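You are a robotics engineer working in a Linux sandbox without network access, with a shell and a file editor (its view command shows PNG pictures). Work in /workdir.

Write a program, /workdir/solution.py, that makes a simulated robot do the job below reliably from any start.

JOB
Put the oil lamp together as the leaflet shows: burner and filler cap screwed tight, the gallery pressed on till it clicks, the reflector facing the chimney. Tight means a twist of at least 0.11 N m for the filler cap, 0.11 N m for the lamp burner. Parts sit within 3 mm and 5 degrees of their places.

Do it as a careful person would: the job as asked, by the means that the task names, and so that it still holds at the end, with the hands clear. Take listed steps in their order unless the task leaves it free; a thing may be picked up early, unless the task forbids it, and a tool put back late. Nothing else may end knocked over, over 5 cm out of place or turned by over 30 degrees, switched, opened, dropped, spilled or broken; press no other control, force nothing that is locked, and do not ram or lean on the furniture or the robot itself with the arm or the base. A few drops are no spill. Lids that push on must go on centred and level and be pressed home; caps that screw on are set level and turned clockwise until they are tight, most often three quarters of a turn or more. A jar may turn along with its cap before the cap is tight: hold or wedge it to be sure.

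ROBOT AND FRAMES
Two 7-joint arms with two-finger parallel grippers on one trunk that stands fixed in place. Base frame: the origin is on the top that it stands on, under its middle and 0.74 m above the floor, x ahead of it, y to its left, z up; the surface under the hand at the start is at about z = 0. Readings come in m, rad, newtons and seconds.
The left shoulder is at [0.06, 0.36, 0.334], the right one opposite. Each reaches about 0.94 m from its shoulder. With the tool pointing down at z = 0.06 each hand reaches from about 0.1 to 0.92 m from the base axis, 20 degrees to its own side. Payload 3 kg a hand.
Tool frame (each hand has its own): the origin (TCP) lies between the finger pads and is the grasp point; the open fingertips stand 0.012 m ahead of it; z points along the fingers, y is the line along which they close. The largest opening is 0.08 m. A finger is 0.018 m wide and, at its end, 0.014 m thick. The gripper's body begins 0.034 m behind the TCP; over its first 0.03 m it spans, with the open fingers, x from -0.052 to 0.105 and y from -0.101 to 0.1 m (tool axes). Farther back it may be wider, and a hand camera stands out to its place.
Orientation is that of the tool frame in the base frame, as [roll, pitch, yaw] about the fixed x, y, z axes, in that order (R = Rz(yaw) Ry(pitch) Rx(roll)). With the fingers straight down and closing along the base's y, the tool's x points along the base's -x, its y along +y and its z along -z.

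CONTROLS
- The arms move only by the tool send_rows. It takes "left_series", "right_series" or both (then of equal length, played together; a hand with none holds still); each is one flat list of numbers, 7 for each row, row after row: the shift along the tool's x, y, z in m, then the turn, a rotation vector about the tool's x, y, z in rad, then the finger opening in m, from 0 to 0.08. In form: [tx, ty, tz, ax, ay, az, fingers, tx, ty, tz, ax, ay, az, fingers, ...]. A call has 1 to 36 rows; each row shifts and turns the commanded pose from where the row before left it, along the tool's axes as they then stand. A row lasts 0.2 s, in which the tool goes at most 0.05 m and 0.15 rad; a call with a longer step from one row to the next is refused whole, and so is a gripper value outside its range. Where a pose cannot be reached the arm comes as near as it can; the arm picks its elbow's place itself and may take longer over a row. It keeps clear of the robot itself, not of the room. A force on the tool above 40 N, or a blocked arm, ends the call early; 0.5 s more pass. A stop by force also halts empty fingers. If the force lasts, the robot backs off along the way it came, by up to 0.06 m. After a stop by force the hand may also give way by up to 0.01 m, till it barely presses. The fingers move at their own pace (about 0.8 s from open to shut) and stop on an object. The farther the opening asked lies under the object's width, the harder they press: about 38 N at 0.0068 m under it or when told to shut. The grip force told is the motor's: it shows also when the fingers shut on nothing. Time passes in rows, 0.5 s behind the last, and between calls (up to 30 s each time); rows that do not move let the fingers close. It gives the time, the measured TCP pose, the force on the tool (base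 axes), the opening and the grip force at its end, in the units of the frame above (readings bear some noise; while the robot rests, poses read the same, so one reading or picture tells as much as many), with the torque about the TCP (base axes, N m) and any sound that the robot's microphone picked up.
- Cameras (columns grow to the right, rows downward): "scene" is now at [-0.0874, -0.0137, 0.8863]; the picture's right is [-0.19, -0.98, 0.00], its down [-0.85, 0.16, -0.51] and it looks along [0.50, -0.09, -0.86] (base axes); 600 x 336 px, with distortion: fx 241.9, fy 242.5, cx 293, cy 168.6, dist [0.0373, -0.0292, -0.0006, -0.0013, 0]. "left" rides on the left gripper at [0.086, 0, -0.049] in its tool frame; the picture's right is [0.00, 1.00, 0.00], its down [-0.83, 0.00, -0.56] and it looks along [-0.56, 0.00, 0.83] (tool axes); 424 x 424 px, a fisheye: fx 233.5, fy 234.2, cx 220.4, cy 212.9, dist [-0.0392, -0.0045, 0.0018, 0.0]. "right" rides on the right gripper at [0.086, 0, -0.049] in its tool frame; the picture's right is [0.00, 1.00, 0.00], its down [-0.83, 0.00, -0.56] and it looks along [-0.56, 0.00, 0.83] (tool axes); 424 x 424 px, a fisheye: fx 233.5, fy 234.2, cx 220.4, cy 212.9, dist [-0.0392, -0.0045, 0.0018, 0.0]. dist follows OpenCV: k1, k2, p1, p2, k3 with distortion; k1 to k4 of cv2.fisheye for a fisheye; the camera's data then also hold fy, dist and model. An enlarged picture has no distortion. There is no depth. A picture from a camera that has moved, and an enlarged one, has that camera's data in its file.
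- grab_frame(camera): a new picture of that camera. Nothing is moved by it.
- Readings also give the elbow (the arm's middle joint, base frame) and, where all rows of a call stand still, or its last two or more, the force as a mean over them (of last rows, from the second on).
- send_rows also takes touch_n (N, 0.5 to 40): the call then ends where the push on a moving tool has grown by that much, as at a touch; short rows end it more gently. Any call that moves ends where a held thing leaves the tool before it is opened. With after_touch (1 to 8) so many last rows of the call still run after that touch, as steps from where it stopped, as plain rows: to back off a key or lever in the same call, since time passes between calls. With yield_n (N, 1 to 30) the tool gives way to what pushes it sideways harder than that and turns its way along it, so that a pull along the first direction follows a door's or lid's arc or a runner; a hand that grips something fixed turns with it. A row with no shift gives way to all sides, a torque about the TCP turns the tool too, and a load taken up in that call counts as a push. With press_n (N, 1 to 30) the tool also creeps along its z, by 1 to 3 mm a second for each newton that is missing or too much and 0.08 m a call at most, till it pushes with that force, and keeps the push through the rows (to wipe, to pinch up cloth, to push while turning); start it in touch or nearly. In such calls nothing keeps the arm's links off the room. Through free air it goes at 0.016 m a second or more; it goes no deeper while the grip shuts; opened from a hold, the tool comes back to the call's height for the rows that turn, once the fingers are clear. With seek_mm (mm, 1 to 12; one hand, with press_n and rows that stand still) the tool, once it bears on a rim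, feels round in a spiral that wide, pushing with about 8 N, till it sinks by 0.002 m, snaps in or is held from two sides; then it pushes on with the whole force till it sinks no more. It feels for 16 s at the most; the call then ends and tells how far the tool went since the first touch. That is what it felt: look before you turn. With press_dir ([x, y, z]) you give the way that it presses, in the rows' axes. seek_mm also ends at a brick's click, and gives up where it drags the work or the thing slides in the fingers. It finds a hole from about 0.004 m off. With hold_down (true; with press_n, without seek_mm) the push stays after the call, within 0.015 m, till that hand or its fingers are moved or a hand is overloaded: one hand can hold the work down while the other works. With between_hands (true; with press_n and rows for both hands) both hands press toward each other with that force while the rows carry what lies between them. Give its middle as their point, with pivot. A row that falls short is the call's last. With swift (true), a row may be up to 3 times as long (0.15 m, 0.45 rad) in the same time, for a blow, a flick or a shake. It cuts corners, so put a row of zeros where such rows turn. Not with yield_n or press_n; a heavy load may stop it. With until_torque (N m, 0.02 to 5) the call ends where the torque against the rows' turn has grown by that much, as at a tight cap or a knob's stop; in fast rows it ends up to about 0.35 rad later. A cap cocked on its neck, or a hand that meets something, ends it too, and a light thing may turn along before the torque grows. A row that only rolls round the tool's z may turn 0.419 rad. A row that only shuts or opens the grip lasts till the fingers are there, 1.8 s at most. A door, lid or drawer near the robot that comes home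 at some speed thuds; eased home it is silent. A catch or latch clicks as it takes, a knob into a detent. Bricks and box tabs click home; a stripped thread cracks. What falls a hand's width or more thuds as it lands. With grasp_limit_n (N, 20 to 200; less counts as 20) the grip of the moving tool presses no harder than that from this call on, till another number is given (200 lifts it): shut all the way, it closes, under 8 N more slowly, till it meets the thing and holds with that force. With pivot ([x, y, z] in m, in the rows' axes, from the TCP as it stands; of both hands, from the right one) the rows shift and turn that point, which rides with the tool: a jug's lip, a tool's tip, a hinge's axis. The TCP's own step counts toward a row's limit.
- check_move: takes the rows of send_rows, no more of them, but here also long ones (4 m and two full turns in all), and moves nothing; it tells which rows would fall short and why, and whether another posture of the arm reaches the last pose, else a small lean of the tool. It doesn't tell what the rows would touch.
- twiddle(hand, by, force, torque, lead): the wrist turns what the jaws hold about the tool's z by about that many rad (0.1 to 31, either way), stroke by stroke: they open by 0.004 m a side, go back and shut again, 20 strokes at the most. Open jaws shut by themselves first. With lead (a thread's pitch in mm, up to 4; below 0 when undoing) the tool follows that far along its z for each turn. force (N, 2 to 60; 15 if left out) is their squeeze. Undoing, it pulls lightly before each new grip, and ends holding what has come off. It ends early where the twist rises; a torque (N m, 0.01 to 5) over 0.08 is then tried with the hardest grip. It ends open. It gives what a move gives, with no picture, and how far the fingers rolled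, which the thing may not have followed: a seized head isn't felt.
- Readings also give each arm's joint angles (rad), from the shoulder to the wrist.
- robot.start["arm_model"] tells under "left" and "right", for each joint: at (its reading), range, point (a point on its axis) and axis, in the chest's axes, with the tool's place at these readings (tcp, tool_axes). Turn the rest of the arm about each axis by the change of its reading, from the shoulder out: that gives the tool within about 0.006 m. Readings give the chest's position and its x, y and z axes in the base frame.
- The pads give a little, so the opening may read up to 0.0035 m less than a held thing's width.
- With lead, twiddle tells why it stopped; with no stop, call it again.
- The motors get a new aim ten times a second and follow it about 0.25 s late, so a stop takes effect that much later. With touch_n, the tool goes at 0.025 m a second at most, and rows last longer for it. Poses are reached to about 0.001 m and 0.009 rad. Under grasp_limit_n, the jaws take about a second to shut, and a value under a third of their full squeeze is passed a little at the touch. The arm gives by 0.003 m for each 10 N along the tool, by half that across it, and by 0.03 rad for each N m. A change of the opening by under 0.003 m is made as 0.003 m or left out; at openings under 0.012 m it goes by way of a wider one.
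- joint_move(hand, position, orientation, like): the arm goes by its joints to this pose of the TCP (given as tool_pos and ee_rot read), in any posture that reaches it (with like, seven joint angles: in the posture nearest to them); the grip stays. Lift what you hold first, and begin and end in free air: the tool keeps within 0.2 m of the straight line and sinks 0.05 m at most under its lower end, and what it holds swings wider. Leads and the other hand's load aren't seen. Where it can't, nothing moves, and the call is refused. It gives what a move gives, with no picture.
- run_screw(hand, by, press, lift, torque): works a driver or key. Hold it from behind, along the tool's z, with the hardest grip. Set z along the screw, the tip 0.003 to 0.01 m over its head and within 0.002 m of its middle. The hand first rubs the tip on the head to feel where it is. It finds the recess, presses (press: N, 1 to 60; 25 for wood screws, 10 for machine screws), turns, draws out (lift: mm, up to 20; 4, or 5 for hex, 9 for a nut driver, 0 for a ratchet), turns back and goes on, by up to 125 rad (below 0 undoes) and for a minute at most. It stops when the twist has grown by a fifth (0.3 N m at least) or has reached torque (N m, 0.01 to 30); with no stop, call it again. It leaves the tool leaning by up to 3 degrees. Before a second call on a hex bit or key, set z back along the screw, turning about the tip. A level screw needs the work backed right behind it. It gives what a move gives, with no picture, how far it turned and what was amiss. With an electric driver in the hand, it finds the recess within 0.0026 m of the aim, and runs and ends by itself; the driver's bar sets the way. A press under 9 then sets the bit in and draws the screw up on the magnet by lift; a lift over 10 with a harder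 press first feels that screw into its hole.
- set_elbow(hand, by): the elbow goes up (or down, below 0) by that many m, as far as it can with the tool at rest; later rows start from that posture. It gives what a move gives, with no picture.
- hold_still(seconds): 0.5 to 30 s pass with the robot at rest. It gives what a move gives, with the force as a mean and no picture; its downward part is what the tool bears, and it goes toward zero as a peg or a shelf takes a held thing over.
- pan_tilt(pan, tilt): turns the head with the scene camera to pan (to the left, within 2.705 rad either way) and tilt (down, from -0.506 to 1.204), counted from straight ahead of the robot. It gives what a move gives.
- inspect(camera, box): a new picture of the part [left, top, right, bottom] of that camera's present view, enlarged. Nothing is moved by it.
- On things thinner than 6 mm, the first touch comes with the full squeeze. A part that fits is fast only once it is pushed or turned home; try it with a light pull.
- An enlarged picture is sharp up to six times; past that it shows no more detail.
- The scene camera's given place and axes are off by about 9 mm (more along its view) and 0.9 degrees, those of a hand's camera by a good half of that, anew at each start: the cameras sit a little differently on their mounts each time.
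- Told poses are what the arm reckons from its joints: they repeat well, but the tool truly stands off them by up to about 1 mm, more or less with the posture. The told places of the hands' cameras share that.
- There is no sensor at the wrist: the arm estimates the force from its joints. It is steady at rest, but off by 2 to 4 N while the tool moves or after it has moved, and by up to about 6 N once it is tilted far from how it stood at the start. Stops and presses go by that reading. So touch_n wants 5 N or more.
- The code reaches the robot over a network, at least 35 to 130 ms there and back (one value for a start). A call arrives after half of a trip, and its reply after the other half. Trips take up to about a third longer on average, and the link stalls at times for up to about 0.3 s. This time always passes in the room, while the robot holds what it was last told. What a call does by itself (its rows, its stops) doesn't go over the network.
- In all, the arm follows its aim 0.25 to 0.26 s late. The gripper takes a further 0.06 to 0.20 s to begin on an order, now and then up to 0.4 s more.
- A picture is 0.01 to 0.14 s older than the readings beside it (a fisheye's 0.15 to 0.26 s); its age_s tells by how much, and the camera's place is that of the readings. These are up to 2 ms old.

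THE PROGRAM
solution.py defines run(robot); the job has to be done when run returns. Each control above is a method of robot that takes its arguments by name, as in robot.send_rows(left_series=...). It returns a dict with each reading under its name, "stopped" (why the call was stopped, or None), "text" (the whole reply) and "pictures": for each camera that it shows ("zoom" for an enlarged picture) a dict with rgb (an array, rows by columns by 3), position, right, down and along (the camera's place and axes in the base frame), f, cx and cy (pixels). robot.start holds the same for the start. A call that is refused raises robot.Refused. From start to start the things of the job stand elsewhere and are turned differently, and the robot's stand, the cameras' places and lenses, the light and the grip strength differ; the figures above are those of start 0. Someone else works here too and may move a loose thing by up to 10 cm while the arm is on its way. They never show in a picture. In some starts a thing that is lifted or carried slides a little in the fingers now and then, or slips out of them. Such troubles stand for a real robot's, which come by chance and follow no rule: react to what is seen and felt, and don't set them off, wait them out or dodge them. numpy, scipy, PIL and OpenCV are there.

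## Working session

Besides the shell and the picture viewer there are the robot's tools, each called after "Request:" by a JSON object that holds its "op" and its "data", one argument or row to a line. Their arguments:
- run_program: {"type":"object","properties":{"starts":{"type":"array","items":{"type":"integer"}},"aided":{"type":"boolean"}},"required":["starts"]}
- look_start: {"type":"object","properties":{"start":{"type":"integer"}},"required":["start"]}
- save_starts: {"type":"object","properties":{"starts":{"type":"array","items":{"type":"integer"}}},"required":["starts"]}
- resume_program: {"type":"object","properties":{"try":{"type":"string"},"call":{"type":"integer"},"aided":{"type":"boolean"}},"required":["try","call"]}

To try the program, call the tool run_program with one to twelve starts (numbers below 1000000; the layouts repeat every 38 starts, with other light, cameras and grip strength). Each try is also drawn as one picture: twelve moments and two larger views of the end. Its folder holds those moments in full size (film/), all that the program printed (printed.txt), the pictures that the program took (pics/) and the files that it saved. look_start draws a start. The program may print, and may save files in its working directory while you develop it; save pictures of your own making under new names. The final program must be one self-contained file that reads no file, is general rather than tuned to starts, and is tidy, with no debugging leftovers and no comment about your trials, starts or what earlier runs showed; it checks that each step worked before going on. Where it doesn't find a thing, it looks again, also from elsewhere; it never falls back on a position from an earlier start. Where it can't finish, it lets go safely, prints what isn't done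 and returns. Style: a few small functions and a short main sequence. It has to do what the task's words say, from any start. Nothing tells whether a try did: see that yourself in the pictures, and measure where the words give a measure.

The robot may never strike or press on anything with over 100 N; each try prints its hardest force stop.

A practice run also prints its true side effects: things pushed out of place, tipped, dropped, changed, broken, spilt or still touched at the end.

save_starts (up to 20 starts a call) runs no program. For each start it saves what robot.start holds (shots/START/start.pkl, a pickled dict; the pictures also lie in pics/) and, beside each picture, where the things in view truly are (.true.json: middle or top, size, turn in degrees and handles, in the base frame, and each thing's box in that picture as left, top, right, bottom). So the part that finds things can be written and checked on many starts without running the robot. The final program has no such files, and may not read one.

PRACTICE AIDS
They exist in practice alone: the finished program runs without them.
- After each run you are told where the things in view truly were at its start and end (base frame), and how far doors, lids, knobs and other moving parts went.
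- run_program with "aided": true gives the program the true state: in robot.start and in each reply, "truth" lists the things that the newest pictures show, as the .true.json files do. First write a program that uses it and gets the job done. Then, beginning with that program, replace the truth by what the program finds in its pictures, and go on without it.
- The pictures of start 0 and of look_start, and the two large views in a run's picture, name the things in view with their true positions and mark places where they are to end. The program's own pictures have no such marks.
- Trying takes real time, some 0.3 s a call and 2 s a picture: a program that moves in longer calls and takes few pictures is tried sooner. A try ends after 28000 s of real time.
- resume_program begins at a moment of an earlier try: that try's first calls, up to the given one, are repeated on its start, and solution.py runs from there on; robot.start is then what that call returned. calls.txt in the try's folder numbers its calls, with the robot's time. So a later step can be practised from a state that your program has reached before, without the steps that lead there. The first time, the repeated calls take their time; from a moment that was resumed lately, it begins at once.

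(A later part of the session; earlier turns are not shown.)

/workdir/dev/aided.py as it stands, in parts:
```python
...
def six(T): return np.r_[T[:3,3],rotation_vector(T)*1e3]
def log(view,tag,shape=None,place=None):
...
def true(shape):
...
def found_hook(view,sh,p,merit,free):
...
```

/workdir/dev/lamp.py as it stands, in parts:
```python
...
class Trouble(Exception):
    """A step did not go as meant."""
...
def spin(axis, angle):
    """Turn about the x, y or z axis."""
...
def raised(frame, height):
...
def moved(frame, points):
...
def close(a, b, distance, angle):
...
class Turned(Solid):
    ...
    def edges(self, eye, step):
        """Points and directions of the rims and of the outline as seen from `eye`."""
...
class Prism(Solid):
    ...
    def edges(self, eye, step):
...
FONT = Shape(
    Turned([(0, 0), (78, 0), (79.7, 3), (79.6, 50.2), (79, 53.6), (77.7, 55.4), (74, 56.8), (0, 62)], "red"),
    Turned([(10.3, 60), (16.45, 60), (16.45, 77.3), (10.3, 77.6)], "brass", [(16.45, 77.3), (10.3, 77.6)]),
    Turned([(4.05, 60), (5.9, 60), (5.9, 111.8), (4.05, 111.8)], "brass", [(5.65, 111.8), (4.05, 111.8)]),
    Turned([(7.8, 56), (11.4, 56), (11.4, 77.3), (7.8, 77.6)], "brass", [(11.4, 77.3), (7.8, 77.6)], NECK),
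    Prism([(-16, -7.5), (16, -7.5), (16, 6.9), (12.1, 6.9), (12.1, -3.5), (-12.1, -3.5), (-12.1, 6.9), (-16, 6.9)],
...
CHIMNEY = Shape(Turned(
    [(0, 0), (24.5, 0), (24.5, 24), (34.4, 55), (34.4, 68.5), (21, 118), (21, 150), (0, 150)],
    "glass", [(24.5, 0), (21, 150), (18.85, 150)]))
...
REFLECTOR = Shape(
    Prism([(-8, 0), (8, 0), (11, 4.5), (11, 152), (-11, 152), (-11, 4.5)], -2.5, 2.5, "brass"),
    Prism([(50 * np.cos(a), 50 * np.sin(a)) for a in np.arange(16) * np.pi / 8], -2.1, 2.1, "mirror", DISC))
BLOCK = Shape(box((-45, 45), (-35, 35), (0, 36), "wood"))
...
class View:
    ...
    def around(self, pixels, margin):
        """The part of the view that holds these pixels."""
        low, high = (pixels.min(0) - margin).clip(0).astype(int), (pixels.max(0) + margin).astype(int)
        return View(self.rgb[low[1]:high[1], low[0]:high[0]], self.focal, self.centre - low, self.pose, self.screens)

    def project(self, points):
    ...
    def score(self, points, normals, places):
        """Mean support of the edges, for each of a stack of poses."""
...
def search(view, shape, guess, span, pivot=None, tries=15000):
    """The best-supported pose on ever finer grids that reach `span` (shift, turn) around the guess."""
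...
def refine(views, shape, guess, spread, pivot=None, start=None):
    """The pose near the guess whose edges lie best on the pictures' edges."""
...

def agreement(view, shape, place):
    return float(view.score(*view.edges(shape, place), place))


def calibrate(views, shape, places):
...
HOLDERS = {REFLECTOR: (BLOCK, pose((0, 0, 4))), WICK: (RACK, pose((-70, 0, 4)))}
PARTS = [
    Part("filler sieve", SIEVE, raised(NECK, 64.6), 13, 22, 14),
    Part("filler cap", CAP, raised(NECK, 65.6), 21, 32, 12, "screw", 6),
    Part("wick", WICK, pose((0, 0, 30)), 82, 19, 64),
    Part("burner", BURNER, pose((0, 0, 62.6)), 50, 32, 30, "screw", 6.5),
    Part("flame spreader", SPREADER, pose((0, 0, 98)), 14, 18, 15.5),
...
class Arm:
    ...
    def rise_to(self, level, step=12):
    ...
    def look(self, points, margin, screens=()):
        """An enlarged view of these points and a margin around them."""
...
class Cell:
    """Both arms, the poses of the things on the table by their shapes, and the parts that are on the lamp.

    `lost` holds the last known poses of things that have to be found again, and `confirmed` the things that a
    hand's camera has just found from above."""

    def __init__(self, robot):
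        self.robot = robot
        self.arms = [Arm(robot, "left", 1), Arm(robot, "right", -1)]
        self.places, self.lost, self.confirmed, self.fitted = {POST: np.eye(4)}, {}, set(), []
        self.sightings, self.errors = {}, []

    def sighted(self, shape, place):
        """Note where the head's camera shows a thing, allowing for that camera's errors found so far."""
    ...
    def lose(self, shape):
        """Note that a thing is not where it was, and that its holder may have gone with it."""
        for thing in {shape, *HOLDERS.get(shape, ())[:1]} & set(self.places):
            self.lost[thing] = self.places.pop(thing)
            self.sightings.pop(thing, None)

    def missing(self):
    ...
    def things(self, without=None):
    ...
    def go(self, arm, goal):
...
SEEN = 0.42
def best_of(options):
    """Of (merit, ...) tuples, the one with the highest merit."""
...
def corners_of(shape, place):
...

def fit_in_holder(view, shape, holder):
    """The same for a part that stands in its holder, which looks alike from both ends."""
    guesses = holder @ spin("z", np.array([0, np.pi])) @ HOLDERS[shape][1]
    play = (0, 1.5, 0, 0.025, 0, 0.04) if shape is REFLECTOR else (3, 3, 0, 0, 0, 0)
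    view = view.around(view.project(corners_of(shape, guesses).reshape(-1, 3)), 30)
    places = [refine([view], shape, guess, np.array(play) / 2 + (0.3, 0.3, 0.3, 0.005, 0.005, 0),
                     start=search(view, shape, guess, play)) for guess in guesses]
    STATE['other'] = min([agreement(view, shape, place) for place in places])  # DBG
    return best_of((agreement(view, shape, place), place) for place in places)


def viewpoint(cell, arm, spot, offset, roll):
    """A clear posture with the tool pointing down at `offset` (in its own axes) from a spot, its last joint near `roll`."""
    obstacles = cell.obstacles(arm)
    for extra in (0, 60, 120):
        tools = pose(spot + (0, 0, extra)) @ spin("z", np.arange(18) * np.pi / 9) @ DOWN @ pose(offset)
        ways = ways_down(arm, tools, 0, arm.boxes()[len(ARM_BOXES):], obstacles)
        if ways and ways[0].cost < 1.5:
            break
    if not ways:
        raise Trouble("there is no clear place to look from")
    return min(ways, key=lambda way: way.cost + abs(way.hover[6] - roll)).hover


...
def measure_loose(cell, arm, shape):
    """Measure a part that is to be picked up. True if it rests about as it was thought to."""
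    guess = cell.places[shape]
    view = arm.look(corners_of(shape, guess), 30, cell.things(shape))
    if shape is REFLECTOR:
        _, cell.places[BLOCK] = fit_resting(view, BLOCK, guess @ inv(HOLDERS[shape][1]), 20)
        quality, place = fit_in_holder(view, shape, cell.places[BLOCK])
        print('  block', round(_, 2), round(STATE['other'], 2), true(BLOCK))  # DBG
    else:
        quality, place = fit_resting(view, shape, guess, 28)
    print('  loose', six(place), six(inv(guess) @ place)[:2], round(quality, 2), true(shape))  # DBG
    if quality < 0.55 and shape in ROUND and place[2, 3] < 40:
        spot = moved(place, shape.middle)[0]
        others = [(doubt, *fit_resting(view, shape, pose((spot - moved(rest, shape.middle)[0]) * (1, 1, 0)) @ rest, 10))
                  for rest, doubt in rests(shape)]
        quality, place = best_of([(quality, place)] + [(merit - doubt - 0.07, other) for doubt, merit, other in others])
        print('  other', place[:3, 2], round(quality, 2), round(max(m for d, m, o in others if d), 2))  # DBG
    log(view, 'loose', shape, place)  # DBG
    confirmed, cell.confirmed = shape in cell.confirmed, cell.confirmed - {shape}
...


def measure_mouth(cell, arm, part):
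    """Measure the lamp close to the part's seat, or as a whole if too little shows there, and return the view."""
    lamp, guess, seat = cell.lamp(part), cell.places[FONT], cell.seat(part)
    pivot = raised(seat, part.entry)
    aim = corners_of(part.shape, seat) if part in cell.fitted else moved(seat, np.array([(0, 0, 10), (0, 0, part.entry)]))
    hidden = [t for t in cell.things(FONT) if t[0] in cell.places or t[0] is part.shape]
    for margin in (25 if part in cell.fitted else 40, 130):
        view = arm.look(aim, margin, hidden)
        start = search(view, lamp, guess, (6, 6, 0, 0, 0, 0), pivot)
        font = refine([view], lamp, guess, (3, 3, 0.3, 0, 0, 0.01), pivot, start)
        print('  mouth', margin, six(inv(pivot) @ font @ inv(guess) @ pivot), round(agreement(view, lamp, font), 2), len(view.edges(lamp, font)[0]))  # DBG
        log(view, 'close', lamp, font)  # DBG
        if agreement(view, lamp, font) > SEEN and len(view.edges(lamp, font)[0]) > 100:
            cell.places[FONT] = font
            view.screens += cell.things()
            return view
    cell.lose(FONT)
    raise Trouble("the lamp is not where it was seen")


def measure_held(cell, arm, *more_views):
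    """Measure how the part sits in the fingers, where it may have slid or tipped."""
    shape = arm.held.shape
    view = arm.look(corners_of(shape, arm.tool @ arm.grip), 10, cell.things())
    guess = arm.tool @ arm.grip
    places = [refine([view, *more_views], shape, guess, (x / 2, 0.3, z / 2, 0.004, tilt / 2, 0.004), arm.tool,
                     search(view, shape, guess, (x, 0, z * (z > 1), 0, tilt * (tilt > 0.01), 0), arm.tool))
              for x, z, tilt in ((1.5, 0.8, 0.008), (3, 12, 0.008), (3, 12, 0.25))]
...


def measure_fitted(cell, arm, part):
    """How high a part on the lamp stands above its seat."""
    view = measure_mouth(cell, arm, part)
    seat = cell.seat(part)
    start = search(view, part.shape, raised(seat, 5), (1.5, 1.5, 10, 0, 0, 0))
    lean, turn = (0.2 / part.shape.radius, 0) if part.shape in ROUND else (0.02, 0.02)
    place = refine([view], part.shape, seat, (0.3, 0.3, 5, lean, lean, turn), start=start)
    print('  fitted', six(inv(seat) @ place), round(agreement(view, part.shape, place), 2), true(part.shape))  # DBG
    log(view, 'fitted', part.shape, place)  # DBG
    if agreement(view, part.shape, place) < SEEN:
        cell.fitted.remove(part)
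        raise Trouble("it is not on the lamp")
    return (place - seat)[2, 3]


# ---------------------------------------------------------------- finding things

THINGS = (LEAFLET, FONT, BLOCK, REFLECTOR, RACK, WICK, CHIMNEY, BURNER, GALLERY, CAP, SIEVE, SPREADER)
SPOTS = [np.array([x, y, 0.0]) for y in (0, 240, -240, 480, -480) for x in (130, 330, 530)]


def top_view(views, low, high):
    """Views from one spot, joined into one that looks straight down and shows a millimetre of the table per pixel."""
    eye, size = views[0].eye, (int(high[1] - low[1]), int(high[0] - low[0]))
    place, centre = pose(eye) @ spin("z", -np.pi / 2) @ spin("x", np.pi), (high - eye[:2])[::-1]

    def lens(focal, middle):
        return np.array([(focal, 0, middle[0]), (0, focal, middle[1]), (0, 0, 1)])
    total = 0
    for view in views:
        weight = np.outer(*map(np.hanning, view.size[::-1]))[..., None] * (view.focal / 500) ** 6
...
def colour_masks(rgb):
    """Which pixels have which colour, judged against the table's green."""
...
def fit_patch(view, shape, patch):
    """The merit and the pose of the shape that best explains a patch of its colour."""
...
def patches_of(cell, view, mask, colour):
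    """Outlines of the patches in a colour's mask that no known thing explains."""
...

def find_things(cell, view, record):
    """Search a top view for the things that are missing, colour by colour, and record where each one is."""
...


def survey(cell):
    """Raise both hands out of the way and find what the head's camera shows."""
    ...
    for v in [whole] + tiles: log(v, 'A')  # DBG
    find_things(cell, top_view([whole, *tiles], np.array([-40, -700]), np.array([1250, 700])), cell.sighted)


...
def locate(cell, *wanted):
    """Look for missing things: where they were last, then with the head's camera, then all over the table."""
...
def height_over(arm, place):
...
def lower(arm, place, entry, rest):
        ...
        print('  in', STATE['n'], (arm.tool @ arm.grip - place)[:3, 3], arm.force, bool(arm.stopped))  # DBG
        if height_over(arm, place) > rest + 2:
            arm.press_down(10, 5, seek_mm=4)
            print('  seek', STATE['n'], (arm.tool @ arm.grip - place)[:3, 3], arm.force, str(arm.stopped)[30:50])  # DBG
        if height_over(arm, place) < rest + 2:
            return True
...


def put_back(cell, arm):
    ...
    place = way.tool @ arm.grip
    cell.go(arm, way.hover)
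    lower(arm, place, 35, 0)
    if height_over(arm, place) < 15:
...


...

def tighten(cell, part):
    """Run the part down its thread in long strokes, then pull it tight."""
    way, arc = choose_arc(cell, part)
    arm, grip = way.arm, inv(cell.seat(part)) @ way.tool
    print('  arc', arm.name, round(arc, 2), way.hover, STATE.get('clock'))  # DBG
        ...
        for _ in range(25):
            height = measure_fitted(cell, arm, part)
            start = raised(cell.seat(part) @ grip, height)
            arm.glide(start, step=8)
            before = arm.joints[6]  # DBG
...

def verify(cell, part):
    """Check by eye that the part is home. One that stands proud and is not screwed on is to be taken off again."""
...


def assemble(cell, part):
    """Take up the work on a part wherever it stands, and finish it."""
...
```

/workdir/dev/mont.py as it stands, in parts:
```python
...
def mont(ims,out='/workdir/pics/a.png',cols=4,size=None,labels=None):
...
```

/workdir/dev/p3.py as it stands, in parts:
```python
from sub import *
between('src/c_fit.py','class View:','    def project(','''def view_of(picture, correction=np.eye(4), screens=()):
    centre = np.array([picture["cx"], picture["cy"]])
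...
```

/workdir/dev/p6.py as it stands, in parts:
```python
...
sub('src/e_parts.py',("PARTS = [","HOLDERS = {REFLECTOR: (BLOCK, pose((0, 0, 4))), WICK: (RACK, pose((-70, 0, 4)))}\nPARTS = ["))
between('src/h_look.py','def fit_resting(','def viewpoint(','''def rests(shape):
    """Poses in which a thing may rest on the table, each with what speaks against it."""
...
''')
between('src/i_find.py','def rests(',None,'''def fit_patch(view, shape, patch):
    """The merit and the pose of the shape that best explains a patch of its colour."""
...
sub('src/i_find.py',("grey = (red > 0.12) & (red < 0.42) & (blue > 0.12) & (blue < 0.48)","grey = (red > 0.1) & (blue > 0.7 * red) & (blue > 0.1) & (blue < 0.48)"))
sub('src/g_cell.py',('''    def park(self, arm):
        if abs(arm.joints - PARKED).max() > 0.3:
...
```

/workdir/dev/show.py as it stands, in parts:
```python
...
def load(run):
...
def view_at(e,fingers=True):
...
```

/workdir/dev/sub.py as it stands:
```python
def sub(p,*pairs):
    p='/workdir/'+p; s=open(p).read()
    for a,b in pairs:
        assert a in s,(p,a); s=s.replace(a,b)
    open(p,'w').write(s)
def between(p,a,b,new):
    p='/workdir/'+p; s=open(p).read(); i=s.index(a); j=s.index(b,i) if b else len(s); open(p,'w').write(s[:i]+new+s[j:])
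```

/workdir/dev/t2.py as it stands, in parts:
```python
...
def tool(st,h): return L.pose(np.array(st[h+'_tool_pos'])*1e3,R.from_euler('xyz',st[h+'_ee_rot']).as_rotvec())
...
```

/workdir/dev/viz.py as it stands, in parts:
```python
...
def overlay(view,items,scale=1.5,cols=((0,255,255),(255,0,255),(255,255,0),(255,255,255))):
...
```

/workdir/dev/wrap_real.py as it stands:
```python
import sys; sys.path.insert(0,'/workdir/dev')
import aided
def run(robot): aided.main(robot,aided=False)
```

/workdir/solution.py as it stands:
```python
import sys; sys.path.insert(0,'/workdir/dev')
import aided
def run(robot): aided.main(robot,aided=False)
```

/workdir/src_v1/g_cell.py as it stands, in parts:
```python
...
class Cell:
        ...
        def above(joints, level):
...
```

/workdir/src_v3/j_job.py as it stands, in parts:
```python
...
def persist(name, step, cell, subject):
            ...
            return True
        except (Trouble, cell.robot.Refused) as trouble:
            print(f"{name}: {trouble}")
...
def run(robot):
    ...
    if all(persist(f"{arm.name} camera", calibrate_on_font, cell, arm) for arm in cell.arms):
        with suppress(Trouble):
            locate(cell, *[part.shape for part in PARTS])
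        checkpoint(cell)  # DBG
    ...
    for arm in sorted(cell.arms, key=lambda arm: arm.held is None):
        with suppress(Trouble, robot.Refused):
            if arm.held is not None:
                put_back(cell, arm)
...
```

```bash
cd /workdir/dev && cat > /tmp/e.py <<'E'
from sub import *
sub('src/c_fit.py',
('''        """The part of the view that holds these pixels."""
        low, high = (pixels.min(0) - margin).clip(0).astype(int), (pixels.max(0) + margin).astype(int)
''','''        """The part of the view that holds these pixels, or lies nearest to them."""
        low = (pixels.min(0) - margin).clip(0, self.size - margin).astype(int)
        high = (pixels.max(0) + margin).clip(margin).astype(int)
'''),
('''def agreement(view, shape, place):
    return float(view.score(*view.edges(shape, place), place))
''','''def agreement(view, shape, place):
    """From 0 to 1: how well the picture bears out a placed shape. Glass shows fainter edges."""
    return float(view.score(*view.edges(shape, place), place)) * (1.25 if shape is CHIMNEY else 1)
'''))
sub('src/g_cell.py',
('''    `lost` holds the last known poses of things that have to be found again, and `confirmed` the things that a
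    hand's camera has just found from above."""
''','''    `lost` holds the last known poses of things that have to be found again, `confirmed` the things that a hand's
    camera has just found from above, and `mirages` the head camera's sightings that a closer look did not bear out."""
'''),
('''        self.sightings, self.errors = {}, []
''','''        self.sightings, self.errors, self.mirages = {}, [], []
'''),
('''        """Note that a thing is not where it was, and that its holder may have gone with it."""
''','''        """Note that a thing is not where it was, and that its holder may have gone with it."""
        if shape in self.sightings:
            self.mirages.append((shape, self.sightings[shape]))
'''))
between('src/h_look.py','def fit_in_holder','def viewpoint','''def fit_in_holder(view, shape, guess):
    """The same for a part that stands in its holder."""
    play = np.array((0, 1.5, 0, 0.025, 0, 0.04) if shape is REFLECTOR else (3, 3, 0, 0, 0, 0))
    view = view.around(view.project(corners_of(shape, guess)), 30)
    place = refine([view], shape, guess, play / 2 + (0.3, 0.3, 0.3, 0.005, 0.005, 0), start=search(view, shape, guess, play))
    return agreement(view, shape, place), place


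''')
sub('src/h_look.py',
('''        quality, place = fit_in_holder(view, shape, cell.places[BLOCK])
        print('  block', round(_, 2), round(STATE['other'], 2), true(BLOCK))  # DBG
''','''        quality, place = fit_in_holder(view, shape, cell.places[BLOCK] @ HOLDERS[shape][1])
        print('  block', round(_, 2), true(BLOCK))  # DBG
'''))
between('src/h_look.py','def measure_mouth','def measure_held','''def measure_mouth(cell, arm, part):
    """Measure the lamp, first as a whole and then close to the part's seat, and return the close view."""
    lamp, guess, pivot = cell.lamp(part), cell.places[FONT], raised(cell.seat(part), part.entry)
    aim = part.shape.surface if part in cell.fitted else np.array([(0, 0, 10), (0, 0, part.entry)])
    hidden = [thing for thing in cell.things(FONT) if thing[0] in cell.places or thing[0] is part.shape]
    wide = arm.look(moved(cell.seat(part), aim), 130, hidden)
    places = [refine([wide], lamp, guess, (shift / 2, shift / 2, 0.3, 0, 0, turn), pivot,
                     search(wide, lamp, guess, (shift, shift, 0, 0, 0, 2 * turn), pivot))
              for shift, turn in ((5, 0.015), (30, 0.05))]
    quality, font = best_of((agreement(wide, lamp, place) - 0.05 * far, place) for far, place in enumerate(places))
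    print('  wide', *[(six(inv(pivot) @ p @ inv(guess) @ pivot)[[0, 1, 5]].round(1).tolist(), round(agreement(wide, lamp, p), 2)) for p in places], len(wide.edges(lamp, font)[0]))  # DBG
    log(wide, 'wide', lamp, font)  # DBG
    if quality < SEEN:
        cell.lose(FONT)
        raise Trouble("the lamp is not where it was seen")
    cell.places[FONT] = font
    if not close(font, guess, 12, 0.15):
        raise Trouble("the lamp has moved")
    near = arm.look(moved(cell.seat(part), aim), 25 if part in cell.fitted else 40, hidden)
    cell.places[FONT] = refine([wide, near], lamp, font, (1.5, 1.5, 0.3, 0, 0, 0.01), pivot)
    print('  near', six(inv(pivot) @ cell.places[FONT] @ inv(font) @ pivot)[[0, 1, 2, 5]], six(inv(pivot) @ refine([near], lamp, cell.places[FONT], (1.5, 1.5, 0.3, 0, 0, 0.01), pivot) @ inv(cell.places[FONT]) @ pivot)[[0, 1, 2, 5]], round(agreement(near, lamp, cell.places[FONT]), 2), len(near.edges(lamp, font)[0]))  # DBG
    log(near, 'close', lamp, cell.places[FONT])  # DBG
    near.screens += cell.things()
    return near


''')
between('src/h_look.py','def measure_fitted',None,'''def measure_fitted(cell, arm, part):
    """How high a part on the lamp stands above its seat; infinity if it does not show there."""
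    view = measure_mouth(cell, arm, part)
    seat, play = cell.seat(part), 0.06 * (part.shape is REFLECTOR)
    start = search(view, part.shape, raised(seat, 5), (1.5, 1.5, 10, play, play, 0))
    lean = max(0.2 / part.shape.radius, play)
    place = refine([view], part.shape, seat, (0.3, 0.3, 5, lean, lean, play / 2), start=start)
    print('  fitted', six(inv(seat) @ place), round(agreement(view, part.shape, place), 2), true(part.shape))  # DBG
    log(view, 'fitted', part.shape, place)  # DBG
    return (place - seat)[2, 3] if agreement(view, part.shape, place) > SEEN else np.inf


def height_on_lamp(cell, arm, part, limit):
    """The part's height above its seat. If it seems to be over the limit, look from other sides as well."""
    corners, heights = corners_of(part.shape, cell.seat(part)), []
    top = np.r_[corners.mean(0)[:2], corners[:, 2].max()]
    for roll in (None, -2.2, 0.8):
        if roll is not None:
            arm.rise_to(top[2] + 40)
            cell.go(arm, viewpoint(cell, arm, top, (0, 0, -50), roll))
        if roll is not None or norm(corners - arm.tool[:3, 3], axis=1).min() < 60:
            heights.append(measure_fitted(cell, arm, part))
            if heights[-1] < limit:
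                return heights[-1]
    cell.fitted.remove(part)
    if np.isinf(min(heights)):
        raise Trouble("it is not on the lamp")
    cell.places[part.shape] = raised(cell.seat(part), min(heights))
    raise Trouble(f"it stands {min(heights):.0f} mm too high")
''')
between('src/i_find.py','def find_things','def survey','''def plausible(cell, shape, place, mirages):
    """Whether a thing can rest there: on the table, beside the font, and not where it was sought in vain."""
    spot = moved(place, shape.middle)[0, :2]
    in_font = FONT in cell.places and norm(spot - cell.places[FONT][:2, 3]) < 75
    return (-20 < spot[0] < 730 and abs(spot[1]) < 640 and not in_font
            and not any(thing is shape and norm((where - place)[:2, 3]) < 12 for thing, where in mirages))


def find_in_holders(cell, view, record):
    """Look for missing parts in their holders, which look alike from both ends."""
    for shape, (holder, slot) in HOLDERS.items():
        if shape in cell.missing() and holder in cell.places:
            fits = [fit_in_holder(view, shape, cell.places[holder] @ spin("z", turn) @ slot) for turn in (0, np.pi)]
            quality, place = best_of(fits)
            STATE['other'] = min(fits[0][0], fits[1][0]); found_hook(view, shape, place, quality, quality > SEEN)  # DBG
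            if quality > SEEN and abs(fits[0][0] - fits[1][0]) > 0.12:
                record(shape, place)


def find_things(cell, view, record, mirages=()):
    """Search a top view for the things that are missing, colour by colour, and record where each one is."""
    for colour, mask in colour_masks(view.rgb).items():
        view.screens = cell.things()
        patches = patches_of(cell, view, mask, colour)
        fits = [(*fit_patch(view, shape, patch), shape, index) for index, patch in enumerate(patches)
                for shape in cell.missing() if shape.solids[0].colour == colour and shape is not REFLECTOR
                and 0.15 < cv2.contourArea(patch) / shape.radius ** 2 < 8]
        for merit, place, shape, index in sorted(fits, key=lambda fit: -fit[0]):
            found_hook(view, shape, place, merit, merit > 0.85 and patches[index] is not None and shape not in cell.places)  # DBG
            free = patches[index] is not None and shape not in cell.places
            if free and merit > 1 + shape.radius / 1000 and plausible(cell, shape, place, mirages):
                record(shape, place)
                patches[index] = None
        if colour == "wood":
            view.screens = cell.things()
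            find_in_holders(cell, view, record)
    cell.lost = {shape: place for shape, place in cell.lost.items() if shape not in cell.places}


''')
sub('src/i_find.py',
('''    find_things(cell, top_view([whole, *tiles], np.array([-40, -700]), np.array([1250, 700])), cell.sighted)
''','''    find_things(cell, top_view([whole, *tiles], np.array([-40, -700]), np.array([1250, 700])), cell.sighted, cell.mirages)
'''))
sub('src/j_job.py',
('''> rest + 2:
            arm.press_down''','''> rest + 3.5:
            arm.press_down'''),
('''        if height_over(arm, place) < rest + 2:''','''        if height_over(arm, place) < rest + 3.5:'''),
('''            height = measure_fitted(cell, arm, part)
            start = raised(cell.seat(part) @ grip, height)
''','''            height = height_on_lamp(cell, arm, part, part.rest + 5)
            start = raised(cell.seat(part) @ grip, height)
            if not close(arm.tool, start, 30, 0.3):
                cell.go(arm, way.hover)
'''),
('''    cell.go(arm, way.hover)
    arm.opening, resisted''','''    cell.go(arm, way.hover)
    arm.opening, resisted'''))
between('src/j_job.py','def verify','def assemble','')
sub('src/j_job.py',
('''        tighten(cell, part)
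    verify(cell, part)
''','''        tighten(cell, part)
    else:
        height_on_lamp(cell, min(cell.arms, key=cell.parked), part, 2 if part.fastening else 4.5 + part.rest)
'''))
E
PYTHONPATH=.:$PYTHONPATH python3 /tmp/e.py; python3 build.py; sed -n '/^def tighten/,/^def persist/p' lamp.py
```

```text
unused [] undefined [] lines 1445 long [133, 716, 752, 794, 999, 1313]
def tighten(cell, part):
    """Run the part down its thread in long strokes, then pull it tight."""
    way, arc = choose_arc(cell, part)
    arm, grip = way.arm, inv(cell.seat(part)) @ way.tool
    print('  arc', arm.name, round(arc, 2), way.hover, STATE.get('clock'))  # DBG
    cell.go(arm, way.hover)
    arm.opening, resisted = part.width + 10, False
    try:
        for _ in range(25):
            height = height_on_lamp(cell, arm, part, part.rest + 5)
            start = raised(cell.seat(part) @ grip, height)
            if not close(arm.tool, start, 30, 0.3):
                cell.go(arm, way.hover)
            arm.glide(start, step=8)
            before = arm.joints[6]  # DBG
            if height > 0.8 and not resisted:
                arm.set_fingers(0, grasp_limit_n=20)
                arm.roll(min(arc, 2 * np.pi * (height - 0.3) / LEAD), press_n=4, until_torque=0.2)
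                resisted = arm.stopped
                print('  turn', round(arm.joints[6] - before, 2), arm.force, arm.torque, bool(resisted))  # DBG
                arm.set_fingers(part.width + 10)
            else:
                arm.read(cell.robot.twiddle(hand=arm.name, by=1.2, force=15, torque=0.25, lead=LEAD))
                print('  twiddle', STATE['n'], STATE['clock'], str(arm.stopped)[:60])  # DBG
                if "twist" in str(arm.stopped):
                    return
                resisted = False
            turned = rotation_vector(inv(start) @ arm.tool)[2]
            arm.roll(-((turned + 1) % (2 * np.pi) - 1))
        raise Trouble("it does not get tight")
    finally:
        arm.rise_to(way.tool[2, 3] + 45)


def assemble(cell, part):
    """Take up the work on a part wherever it stands, and finish it."""
    locate(cell, FONT, part.shape)
    if part not in cell.fitted:
        insert(cell, next((arm for arm in cell.arms if arm.held is part), None) or pick(cell, part), part)
        checkpoint(cell)  # DBG
    if part.fastening == "screw":
        tighten(cell, part)
    else:
        height_on_lamp(cell, min(cell.arms, key=cell.parked), part, 2 if part.fastening else 4.5 + part.rest)
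    for arm in cell.arms:
        arm.failures.clear()
    checkpoint(cell)  # DBG


def persist(name, step, cell, subject):
```

```bash
cd /workdir/dev && cat > /tmp/e.py <<'E'
from sub import *
sub('src/j_job.py',
('''    arm.opening, resisted = part.width + 10, False
''','''    arm.opening, resisted, tight = part.width + 10, False, False
'''),
('''            start = raised(cell.seat(part) @ grip, height)
            if not close(arm.tool, start, 30, 0.3):
''','''            if tight and height < 2:
                return
            if tight:
                raise Trouble("it jams before it is home")
            start = raised(cell.seat(part) @ grip, height)
            if not close(arm.tool, start, 50, 0.3):
'''),
('''                if "twist" in str(arm.stopped):
                    return
                resisted = False
''','''                resisted, tight = False, "twist" in str(arm.stopped)
'''),
('''        except (Trouble, cell.robot.Refused) as trouble:''','''        except (Trouble, cell.robot.Refused, ValueError, cv2.error) as trouble:'''),
('''        with suppress(Trouble):
            locate(cell, *[part''','''        with suppress(Trouble, robot.Refused):
            locate(cell, *[part'''))
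E
PYTHONPATH=.:$PYTHONPATH python3 /tmp/e.py; python3 build.py
cat > f1.py <<'E'
from show import *
import glob,time
ims=[]
for d in sorted(glob.glob('/workdir/runs/02[1-6]*/log.pkl')):
    LOG,T=load(d[:-8])
    for e in LOG:
        if e['tag']=='fitted' and e['shape']=='lamp reflector':
            v=view_at(e); part=PARTS[-1]; seat=e['font']@part.seat; play=.06; t=time.time()
            start = search(v, part.shape, raised(seat, 5), (1.5, 1.5, 10, play, play, 0))
            p = refine([v], part.shape, seat, (0.3, 0.3, 5, play, play, play / 2), start=start)
            print(d[14:26],six(inv(seat)@p),round(agreement(v,part.shape,p),2),round(agreement(v,part.shape,e['place']),2),round(time.time()-t,1))
            ims.append(overlay(v,[(part.shape,p)],.8))
mont(ims[-8:],cols=4)
E
python3 f1.py
```

```text
unused [] undefined [] lines 1447 long [133, 716, 752, 794, 999, 1313]
021_start117 [  0.01   0.04  -3.85  21.2   40.19 -27.06] 0.8 0.8 0.2
021_start133 [  0.01   0.07  -2.05  24.7   19.76 -41.18] 0.75 0.77 0.2
021_start138 [-0.   -0.06 -5.5  14.64 -4.12  2.12] 0.67 0.64 0.8
024_start152 [ -0.01   0.06  -4.37  21.81 -52.28  15.48] 0.84 0.8 0.2
024_start163 [  0.01   0.05   0.11  22.98  31.05 -24.37] 0.7 0.64 0.2
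024_start171 [  0.01  -0.02  -1.14  12.4   24.6  -24.48] 0.74 0.7 0.2
024_start174 [ -0.    -0.02  -0.79  19.7  -12.7   12.22] 0.71 0.72 0.1
024_start178 [  0.    -0.03  -1.42  25.21  24.14 -19.08] 0.8 0.81 0.2
024_start189 [ -0.01   0.03  -3.68  17.87 -34.98   6.99] 0.76 0.68 0.2
026_start192 [-0.02 -0.24 -4.48 35.01 -8.3  -3.18] 0.54 0.3 1.2
```

```bash
cd /workdir && cp dev/wrap_real.py solution.py
```

```text
(no output)
```

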